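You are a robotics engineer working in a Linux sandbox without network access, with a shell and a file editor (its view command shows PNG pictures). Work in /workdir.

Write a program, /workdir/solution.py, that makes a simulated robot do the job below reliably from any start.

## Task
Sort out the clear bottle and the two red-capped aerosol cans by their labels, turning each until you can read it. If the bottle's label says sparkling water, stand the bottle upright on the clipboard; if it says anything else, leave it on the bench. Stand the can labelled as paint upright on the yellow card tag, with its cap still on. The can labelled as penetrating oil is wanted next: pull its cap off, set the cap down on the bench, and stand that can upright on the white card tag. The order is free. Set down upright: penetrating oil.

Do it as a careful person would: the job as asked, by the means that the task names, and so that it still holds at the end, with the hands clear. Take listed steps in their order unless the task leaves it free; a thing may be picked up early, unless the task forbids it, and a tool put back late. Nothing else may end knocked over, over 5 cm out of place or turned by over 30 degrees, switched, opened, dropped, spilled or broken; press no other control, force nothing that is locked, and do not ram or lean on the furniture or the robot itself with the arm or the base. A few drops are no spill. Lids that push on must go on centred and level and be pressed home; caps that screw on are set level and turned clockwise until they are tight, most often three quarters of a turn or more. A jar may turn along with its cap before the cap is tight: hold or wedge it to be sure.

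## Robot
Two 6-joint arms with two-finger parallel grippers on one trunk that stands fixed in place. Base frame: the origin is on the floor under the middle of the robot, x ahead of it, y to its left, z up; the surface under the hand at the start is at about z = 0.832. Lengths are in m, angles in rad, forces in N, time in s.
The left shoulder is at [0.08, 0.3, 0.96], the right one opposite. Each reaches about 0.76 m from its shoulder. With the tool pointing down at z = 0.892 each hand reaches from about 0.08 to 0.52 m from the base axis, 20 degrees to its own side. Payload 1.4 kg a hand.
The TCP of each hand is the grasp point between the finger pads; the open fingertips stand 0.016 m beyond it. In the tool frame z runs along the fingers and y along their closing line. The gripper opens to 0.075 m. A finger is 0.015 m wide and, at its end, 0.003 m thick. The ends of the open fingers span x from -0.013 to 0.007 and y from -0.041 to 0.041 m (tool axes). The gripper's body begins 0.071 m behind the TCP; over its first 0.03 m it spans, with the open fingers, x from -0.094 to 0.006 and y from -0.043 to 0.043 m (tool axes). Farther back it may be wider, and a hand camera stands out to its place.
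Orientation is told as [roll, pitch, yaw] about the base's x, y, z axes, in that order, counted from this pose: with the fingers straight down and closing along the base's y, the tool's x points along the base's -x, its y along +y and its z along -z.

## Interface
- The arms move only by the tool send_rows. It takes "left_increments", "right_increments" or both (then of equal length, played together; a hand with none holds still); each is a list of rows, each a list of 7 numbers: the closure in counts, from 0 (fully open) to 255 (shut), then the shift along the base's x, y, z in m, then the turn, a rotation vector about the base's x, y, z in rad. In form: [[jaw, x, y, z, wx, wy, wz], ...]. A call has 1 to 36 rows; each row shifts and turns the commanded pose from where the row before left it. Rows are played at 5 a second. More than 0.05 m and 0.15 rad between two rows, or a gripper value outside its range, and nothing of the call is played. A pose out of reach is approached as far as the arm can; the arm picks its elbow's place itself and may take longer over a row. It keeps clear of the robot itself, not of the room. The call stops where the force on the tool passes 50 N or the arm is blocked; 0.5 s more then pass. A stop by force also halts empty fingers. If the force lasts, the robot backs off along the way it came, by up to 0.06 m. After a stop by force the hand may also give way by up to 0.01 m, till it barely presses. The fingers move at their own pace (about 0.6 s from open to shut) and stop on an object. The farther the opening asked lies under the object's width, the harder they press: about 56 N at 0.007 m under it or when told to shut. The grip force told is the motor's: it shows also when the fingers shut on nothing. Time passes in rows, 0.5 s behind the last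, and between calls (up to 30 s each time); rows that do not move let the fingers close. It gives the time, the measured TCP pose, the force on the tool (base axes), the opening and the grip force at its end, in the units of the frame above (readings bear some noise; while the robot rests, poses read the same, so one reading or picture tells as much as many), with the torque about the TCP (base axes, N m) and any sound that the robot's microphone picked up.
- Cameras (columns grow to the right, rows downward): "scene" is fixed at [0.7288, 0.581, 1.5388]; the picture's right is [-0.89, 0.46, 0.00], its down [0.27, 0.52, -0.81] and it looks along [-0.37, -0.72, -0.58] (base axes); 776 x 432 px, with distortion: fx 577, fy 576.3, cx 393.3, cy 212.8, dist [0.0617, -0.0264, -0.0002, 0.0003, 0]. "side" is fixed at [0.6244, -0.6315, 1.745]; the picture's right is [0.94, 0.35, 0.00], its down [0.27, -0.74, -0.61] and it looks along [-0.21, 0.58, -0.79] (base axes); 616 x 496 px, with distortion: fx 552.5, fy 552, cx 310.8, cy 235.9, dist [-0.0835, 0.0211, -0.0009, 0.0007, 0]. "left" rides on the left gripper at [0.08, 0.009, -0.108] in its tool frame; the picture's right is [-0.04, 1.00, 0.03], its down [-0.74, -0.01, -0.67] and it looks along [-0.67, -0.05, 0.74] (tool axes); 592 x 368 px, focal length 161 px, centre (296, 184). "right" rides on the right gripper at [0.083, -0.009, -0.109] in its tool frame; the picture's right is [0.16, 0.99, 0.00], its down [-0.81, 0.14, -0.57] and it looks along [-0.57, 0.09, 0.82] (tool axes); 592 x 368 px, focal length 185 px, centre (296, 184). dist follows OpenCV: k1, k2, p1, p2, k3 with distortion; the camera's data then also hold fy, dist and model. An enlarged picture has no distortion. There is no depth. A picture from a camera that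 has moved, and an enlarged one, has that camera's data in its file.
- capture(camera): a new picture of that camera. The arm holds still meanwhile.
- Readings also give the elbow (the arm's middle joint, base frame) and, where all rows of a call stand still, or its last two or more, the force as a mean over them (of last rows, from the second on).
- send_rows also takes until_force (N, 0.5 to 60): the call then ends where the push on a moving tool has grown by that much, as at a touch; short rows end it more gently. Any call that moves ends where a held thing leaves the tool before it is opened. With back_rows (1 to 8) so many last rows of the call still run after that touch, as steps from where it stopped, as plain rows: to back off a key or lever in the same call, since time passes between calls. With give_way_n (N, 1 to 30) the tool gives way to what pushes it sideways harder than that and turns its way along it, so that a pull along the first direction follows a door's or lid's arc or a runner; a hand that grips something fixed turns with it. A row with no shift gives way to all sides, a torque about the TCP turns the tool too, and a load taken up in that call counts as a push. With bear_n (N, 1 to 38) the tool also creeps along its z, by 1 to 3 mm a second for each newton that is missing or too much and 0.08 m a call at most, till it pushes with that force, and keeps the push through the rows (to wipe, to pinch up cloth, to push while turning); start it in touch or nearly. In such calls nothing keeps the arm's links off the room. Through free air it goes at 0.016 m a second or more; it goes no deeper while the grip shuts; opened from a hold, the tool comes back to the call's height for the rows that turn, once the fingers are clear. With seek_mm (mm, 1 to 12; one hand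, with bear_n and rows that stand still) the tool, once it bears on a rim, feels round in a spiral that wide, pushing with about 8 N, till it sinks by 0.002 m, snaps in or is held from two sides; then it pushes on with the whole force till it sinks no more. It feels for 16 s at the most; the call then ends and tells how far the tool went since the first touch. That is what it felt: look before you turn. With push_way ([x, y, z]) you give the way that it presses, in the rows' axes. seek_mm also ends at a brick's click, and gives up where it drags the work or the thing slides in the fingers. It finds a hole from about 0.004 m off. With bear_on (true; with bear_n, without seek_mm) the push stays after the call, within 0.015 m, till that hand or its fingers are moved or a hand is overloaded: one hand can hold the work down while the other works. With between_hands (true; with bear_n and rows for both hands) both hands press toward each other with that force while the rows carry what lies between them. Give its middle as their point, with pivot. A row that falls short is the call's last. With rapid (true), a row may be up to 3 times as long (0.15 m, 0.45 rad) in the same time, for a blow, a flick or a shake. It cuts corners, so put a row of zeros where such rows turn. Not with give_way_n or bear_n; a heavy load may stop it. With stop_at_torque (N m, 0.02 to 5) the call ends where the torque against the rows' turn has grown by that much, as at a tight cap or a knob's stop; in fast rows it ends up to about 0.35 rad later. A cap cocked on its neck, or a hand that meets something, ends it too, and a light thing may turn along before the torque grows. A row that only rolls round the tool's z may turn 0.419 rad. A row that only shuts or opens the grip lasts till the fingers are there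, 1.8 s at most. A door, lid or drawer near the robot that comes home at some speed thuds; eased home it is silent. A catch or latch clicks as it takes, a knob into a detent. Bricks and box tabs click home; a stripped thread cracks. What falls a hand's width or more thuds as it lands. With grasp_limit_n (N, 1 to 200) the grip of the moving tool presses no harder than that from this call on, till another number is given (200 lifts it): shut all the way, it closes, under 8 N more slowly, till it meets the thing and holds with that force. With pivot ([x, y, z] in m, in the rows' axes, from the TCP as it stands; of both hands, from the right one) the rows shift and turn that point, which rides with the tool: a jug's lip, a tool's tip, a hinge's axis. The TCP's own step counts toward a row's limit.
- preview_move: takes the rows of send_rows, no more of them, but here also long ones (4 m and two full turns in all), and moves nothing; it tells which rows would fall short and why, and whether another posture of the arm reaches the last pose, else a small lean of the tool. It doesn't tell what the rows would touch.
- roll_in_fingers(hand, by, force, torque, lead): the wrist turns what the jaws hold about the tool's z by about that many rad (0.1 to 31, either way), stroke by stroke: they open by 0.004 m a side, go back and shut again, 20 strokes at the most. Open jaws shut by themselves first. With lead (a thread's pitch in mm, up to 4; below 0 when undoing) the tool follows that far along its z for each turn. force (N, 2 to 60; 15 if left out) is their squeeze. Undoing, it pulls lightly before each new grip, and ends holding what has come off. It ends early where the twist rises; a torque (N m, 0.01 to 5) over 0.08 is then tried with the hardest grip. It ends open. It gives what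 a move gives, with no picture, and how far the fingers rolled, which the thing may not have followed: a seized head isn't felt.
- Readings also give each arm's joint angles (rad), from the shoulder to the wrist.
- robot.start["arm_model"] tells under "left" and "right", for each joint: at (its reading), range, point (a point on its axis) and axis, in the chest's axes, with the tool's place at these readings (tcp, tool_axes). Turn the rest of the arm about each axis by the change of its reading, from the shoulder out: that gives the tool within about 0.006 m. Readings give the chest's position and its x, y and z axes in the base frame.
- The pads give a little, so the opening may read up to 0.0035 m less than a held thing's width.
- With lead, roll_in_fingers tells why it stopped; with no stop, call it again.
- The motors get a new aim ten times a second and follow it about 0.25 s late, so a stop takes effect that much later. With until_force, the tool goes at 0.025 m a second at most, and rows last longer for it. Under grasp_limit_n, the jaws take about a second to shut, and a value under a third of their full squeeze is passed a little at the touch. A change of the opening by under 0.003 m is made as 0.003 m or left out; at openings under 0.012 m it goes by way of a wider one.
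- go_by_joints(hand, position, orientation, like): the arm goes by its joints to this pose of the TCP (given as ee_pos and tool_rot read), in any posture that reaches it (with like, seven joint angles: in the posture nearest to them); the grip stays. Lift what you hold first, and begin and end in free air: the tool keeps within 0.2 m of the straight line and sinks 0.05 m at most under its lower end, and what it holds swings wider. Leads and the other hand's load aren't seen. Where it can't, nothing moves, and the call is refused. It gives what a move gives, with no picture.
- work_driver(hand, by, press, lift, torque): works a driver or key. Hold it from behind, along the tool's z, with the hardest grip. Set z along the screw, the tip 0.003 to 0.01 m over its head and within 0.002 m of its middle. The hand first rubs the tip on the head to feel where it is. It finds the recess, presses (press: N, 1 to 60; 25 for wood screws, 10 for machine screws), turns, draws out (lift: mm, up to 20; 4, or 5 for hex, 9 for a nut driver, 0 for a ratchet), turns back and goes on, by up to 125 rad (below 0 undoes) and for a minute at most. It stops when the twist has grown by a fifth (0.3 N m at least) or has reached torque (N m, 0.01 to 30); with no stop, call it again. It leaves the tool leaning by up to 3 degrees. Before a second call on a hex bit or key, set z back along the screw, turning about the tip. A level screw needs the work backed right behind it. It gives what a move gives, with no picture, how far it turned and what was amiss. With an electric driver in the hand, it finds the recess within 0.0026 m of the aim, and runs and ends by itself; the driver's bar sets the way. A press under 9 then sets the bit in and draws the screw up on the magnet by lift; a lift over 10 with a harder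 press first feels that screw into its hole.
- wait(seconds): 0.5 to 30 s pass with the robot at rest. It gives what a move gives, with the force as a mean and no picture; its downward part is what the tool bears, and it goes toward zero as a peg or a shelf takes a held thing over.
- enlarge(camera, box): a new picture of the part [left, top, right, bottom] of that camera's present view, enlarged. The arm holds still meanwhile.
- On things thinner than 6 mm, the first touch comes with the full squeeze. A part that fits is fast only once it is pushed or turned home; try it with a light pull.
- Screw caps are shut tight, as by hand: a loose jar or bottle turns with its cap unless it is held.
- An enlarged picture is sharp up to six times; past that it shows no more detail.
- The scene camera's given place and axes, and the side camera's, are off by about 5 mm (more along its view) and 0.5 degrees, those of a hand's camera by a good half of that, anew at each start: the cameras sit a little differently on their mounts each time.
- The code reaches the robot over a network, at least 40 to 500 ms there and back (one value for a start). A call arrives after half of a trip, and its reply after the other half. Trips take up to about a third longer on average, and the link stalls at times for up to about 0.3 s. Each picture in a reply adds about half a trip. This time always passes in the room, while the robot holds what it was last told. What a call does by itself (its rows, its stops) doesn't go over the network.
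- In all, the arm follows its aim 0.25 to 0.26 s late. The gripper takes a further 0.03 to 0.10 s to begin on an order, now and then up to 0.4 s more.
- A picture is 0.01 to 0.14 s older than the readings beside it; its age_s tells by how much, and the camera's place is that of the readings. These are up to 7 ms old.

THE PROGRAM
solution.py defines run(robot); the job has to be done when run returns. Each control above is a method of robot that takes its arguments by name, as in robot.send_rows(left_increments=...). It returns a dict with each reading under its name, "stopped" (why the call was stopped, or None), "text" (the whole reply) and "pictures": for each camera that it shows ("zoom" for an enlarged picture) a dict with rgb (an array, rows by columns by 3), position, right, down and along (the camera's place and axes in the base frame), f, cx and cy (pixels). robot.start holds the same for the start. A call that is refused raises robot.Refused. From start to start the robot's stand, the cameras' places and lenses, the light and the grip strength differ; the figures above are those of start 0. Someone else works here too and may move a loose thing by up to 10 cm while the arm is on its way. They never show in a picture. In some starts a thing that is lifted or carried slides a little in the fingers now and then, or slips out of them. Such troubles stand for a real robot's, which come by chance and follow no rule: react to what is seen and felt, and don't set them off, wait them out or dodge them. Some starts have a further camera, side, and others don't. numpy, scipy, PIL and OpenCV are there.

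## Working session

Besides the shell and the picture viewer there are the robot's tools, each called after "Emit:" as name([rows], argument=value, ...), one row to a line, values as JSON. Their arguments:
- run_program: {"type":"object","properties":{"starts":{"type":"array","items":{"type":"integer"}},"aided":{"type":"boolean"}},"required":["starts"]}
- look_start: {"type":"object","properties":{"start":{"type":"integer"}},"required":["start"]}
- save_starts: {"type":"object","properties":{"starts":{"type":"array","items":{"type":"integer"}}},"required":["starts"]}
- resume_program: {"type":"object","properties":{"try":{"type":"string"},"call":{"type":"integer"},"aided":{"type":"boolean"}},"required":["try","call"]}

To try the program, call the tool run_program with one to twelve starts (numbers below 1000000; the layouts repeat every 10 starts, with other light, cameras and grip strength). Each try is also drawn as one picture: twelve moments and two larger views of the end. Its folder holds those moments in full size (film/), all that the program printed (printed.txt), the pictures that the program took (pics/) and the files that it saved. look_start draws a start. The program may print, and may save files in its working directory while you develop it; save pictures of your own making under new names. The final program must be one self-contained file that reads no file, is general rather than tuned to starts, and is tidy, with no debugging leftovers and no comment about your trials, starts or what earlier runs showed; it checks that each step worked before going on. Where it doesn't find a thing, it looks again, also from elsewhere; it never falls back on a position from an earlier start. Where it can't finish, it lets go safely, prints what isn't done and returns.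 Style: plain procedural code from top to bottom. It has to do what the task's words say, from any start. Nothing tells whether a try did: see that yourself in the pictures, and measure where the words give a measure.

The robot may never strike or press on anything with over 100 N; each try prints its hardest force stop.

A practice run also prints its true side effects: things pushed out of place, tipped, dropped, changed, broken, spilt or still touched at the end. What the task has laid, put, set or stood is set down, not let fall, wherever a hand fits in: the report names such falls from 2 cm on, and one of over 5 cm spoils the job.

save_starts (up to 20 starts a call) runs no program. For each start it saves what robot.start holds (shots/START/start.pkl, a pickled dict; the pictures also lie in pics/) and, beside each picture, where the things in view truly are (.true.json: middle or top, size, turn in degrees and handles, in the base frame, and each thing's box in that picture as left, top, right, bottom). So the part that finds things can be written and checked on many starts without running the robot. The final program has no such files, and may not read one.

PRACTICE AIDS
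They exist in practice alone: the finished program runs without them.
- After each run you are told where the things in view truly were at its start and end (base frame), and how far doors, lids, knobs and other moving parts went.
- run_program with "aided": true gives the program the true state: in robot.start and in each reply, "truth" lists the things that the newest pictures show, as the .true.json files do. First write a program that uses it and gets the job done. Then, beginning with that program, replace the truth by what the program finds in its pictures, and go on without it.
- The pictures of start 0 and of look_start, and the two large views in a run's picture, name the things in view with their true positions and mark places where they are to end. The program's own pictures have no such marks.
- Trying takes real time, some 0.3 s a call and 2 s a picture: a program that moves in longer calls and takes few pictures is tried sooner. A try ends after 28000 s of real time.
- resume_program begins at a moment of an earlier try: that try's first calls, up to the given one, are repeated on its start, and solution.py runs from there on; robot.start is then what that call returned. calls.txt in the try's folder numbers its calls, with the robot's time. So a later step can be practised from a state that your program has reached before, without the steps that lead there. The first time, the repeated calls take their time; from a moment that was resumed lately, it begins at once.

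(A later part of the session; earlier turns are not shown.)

View /workdir/view/scene0.png

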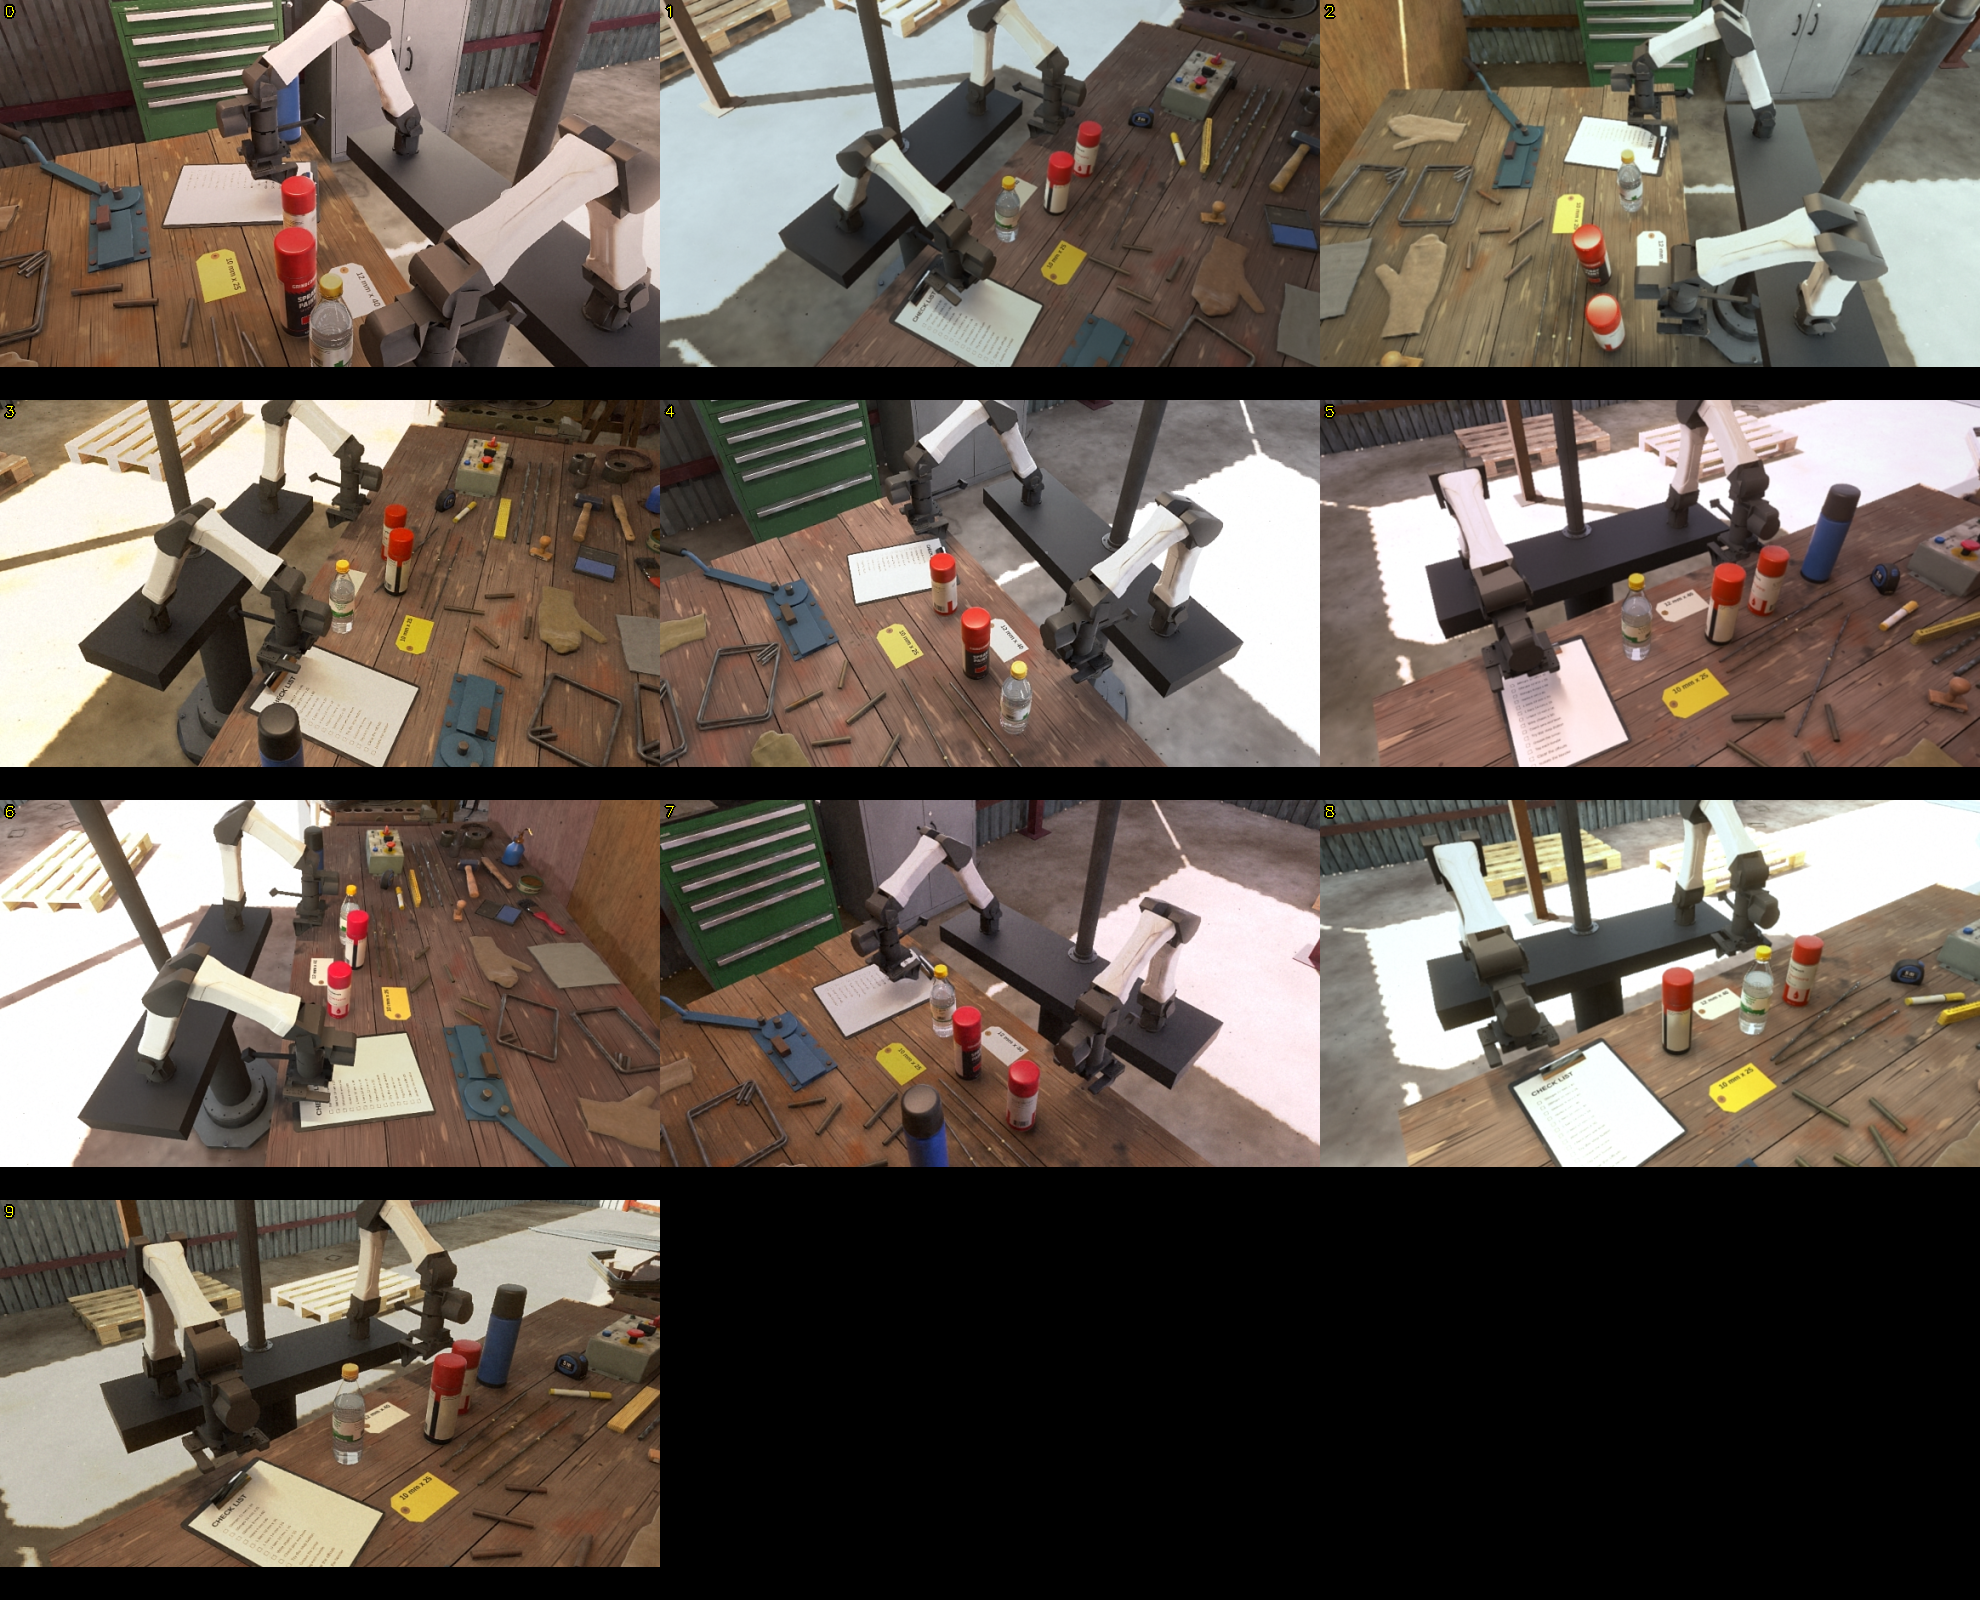

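View /workdir/view/side0.png

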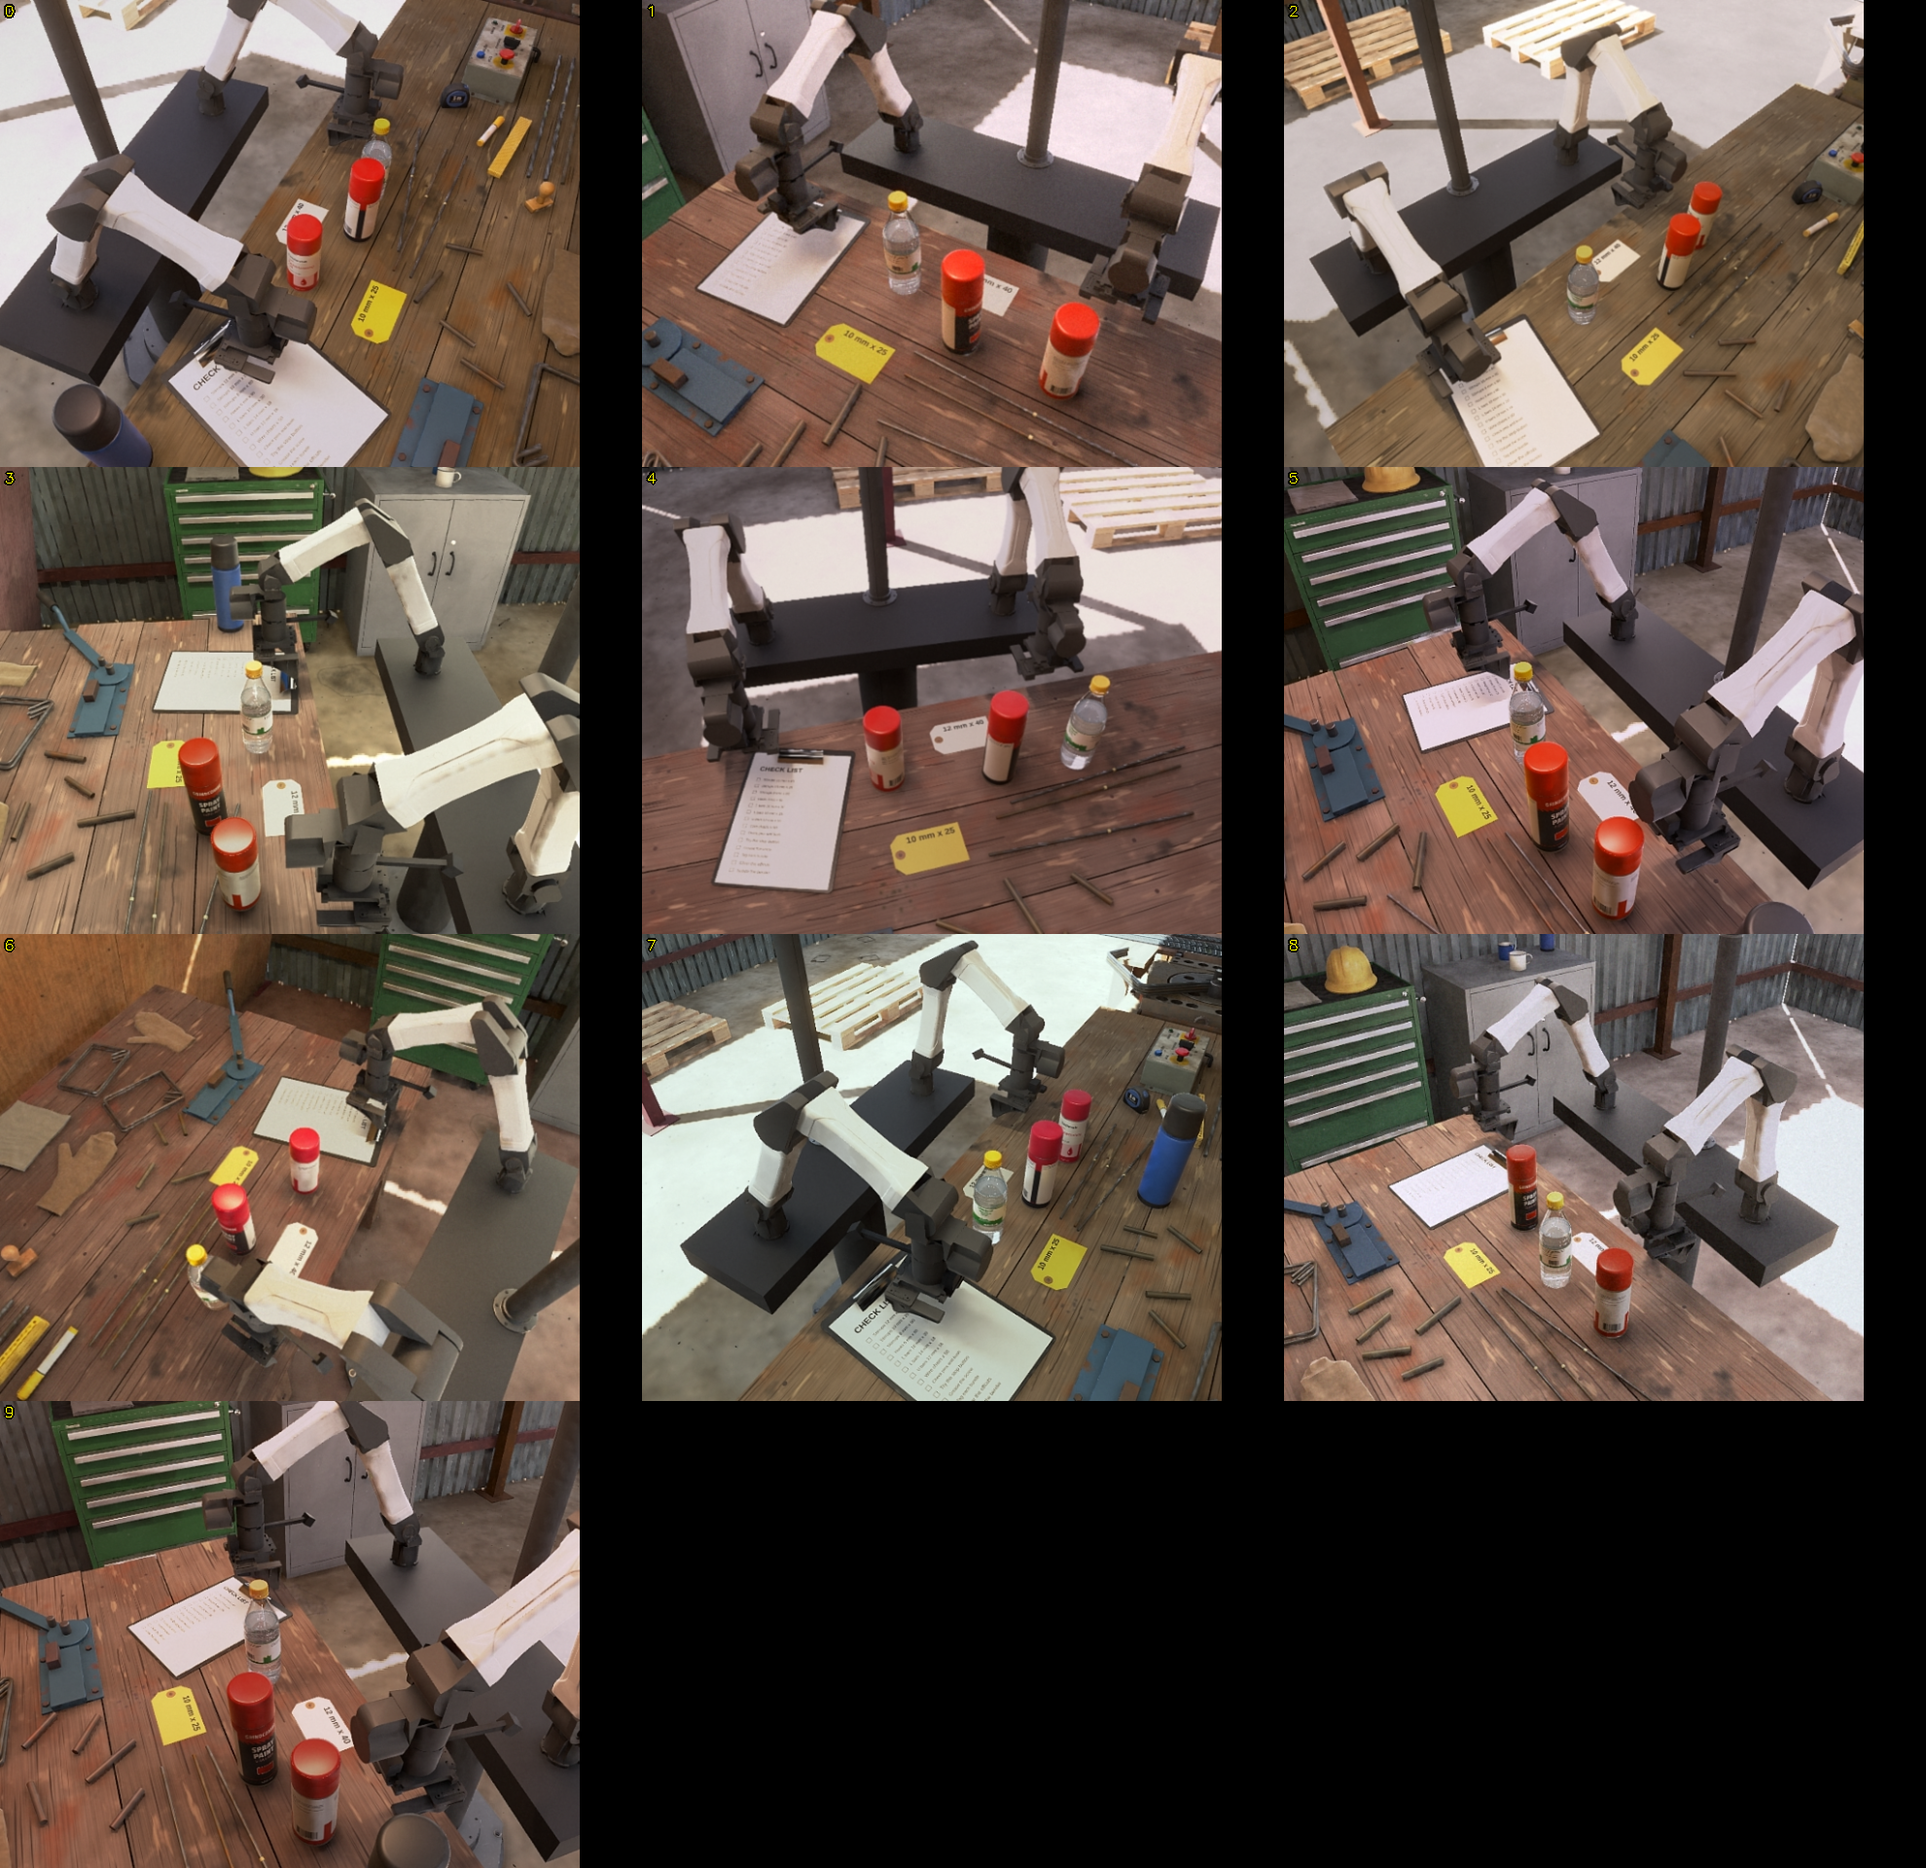

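View /workdir/view/scene10.png

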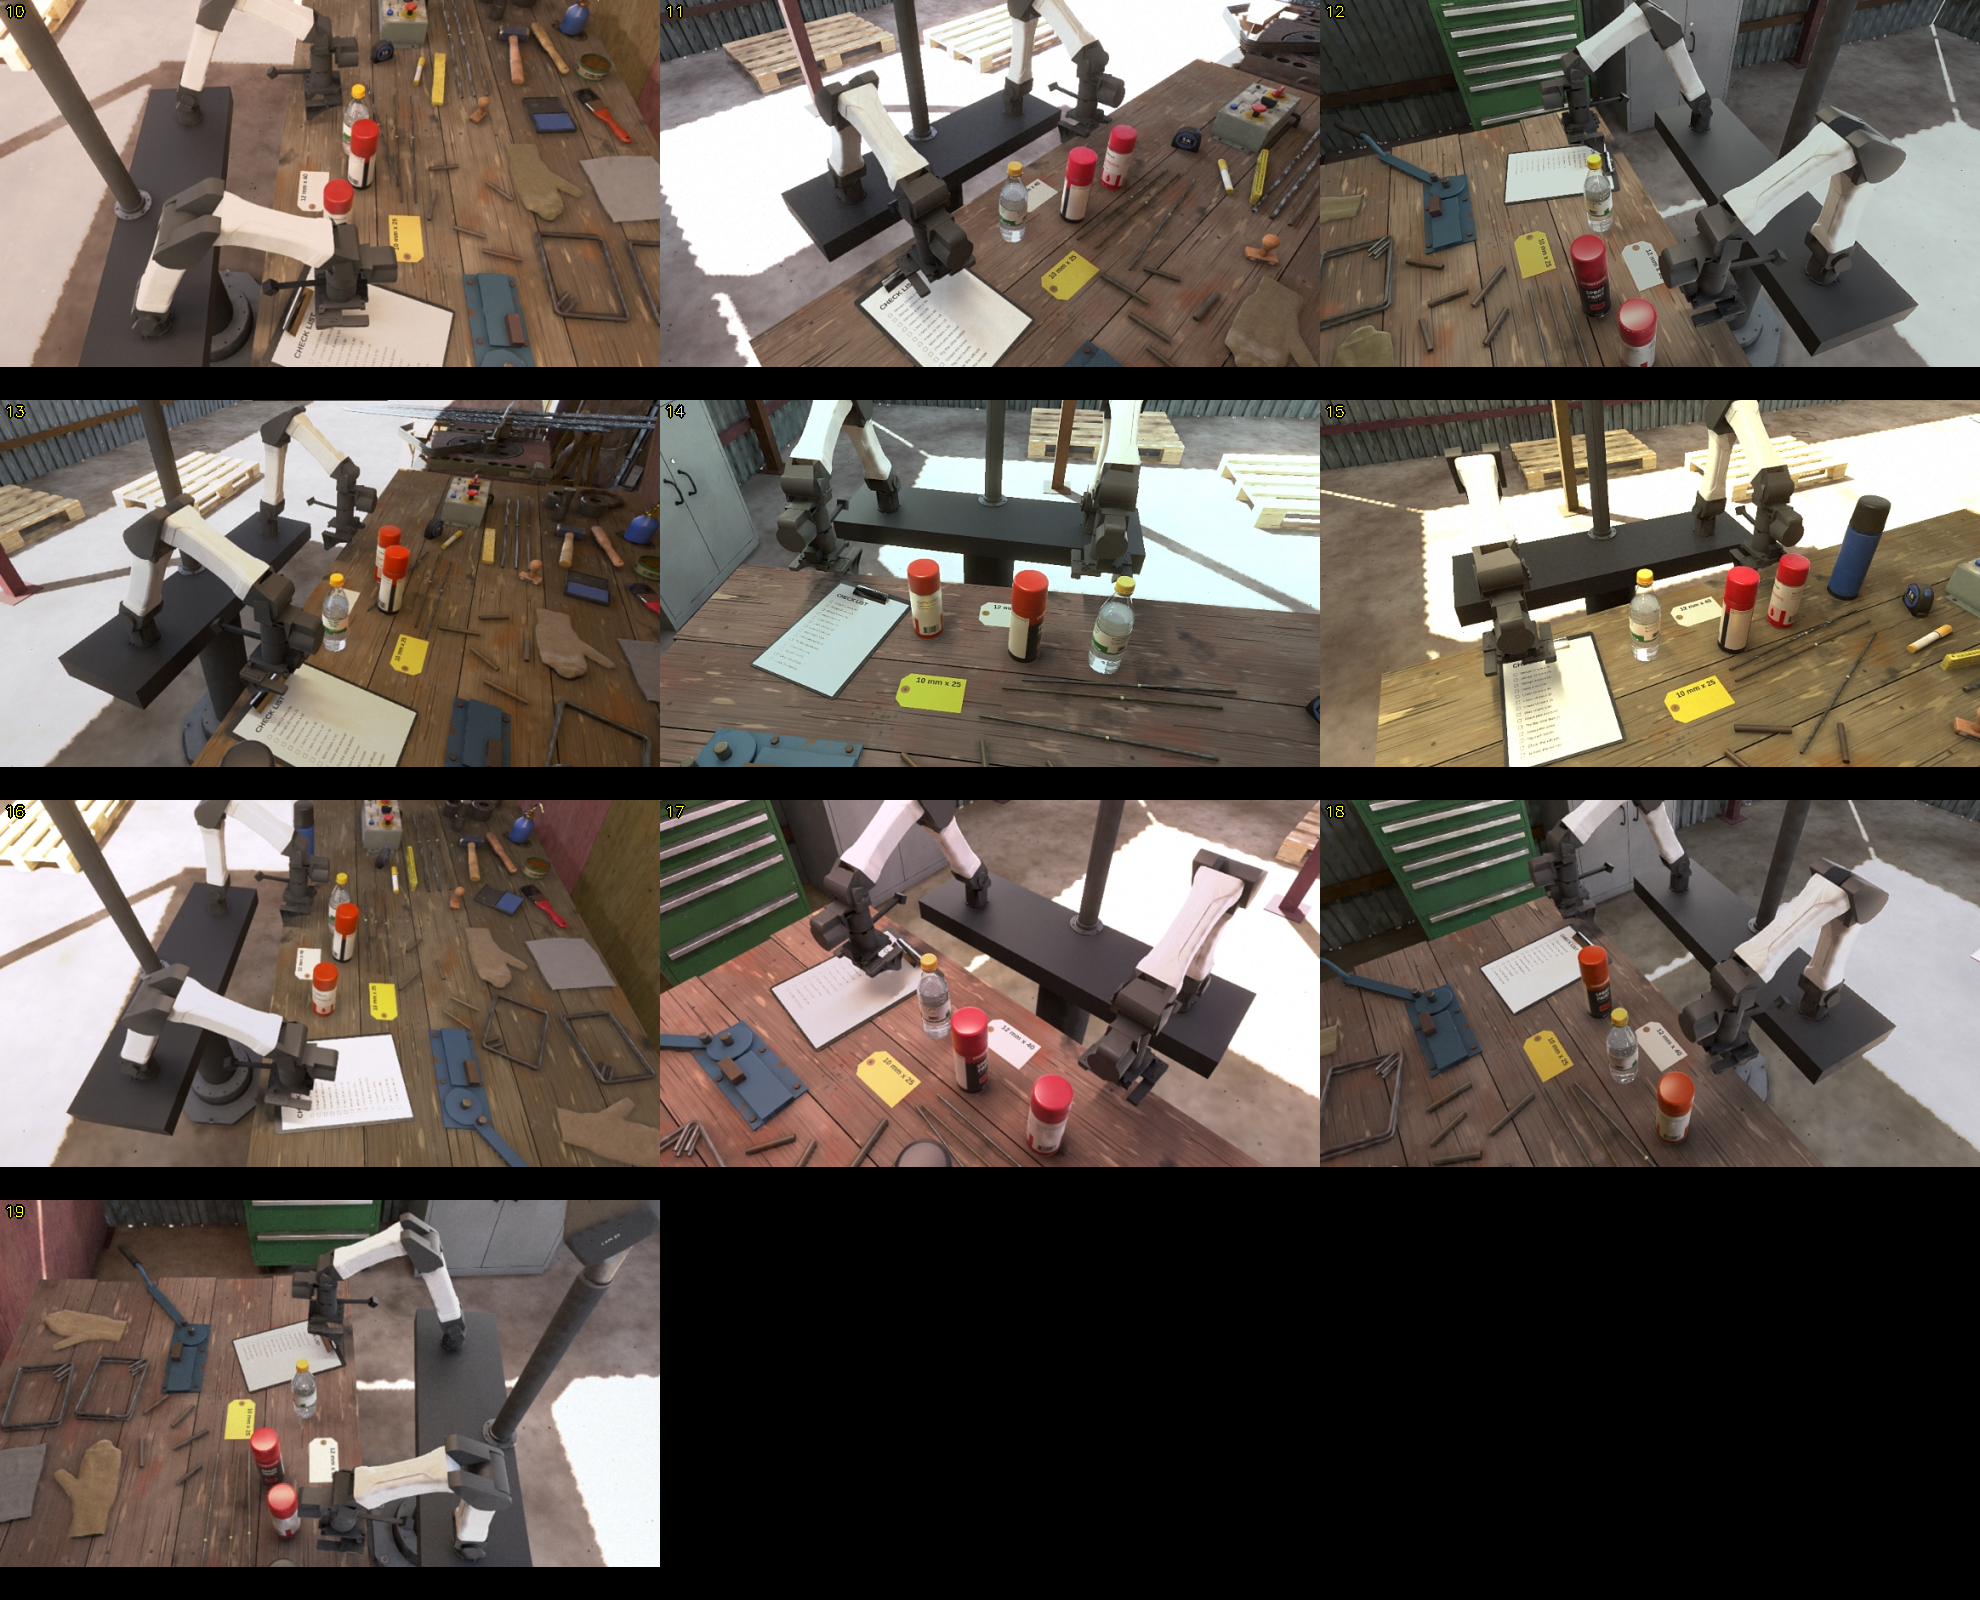

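```bash
cd /workdir; cat > solution.py <<'E'
import numpy as np, pickle
def run(robot):
    s=robot.start
    print(s.keys())
    print(s['truth'])
    out=[]
    for cam in ('scene','side'):
        if cam not in s['pictures']: continue
        p=s['pictures'][cam]
        tr=s['truth']
        if isinstance(tr,dict): tr=tr['things']
        for t in tr:
            if t['name'] in ('water bottle','spray can','penetrating oil can'):
                d=np.array(t['centre'])-p['position']
                z=d@p['along']
                u=p['cx']+p['f']*(d@p['right'])/z; v=p['cy']+p['f']*(d@p['down'])/z
                h=0.11*p['f']/z
                H,W=p['rgb'].shape[:2]
                box=[int(max(0,u-h*.8)),int(max(0,v-h)),int(min(W,u+h*.8)),int(min(H,v+h))]
                try:
                    r=robot.enlarge(camera=cam,box=box)
                    print(cam,t['name'],box,r['text'],{k:(v if k!='rgb' else v.shape) for k,v in r['pictures']['zoom'].items()}, r.keys())
                except robot.Refused as e: print('refused',e)
E
```

```text
(no output)
```

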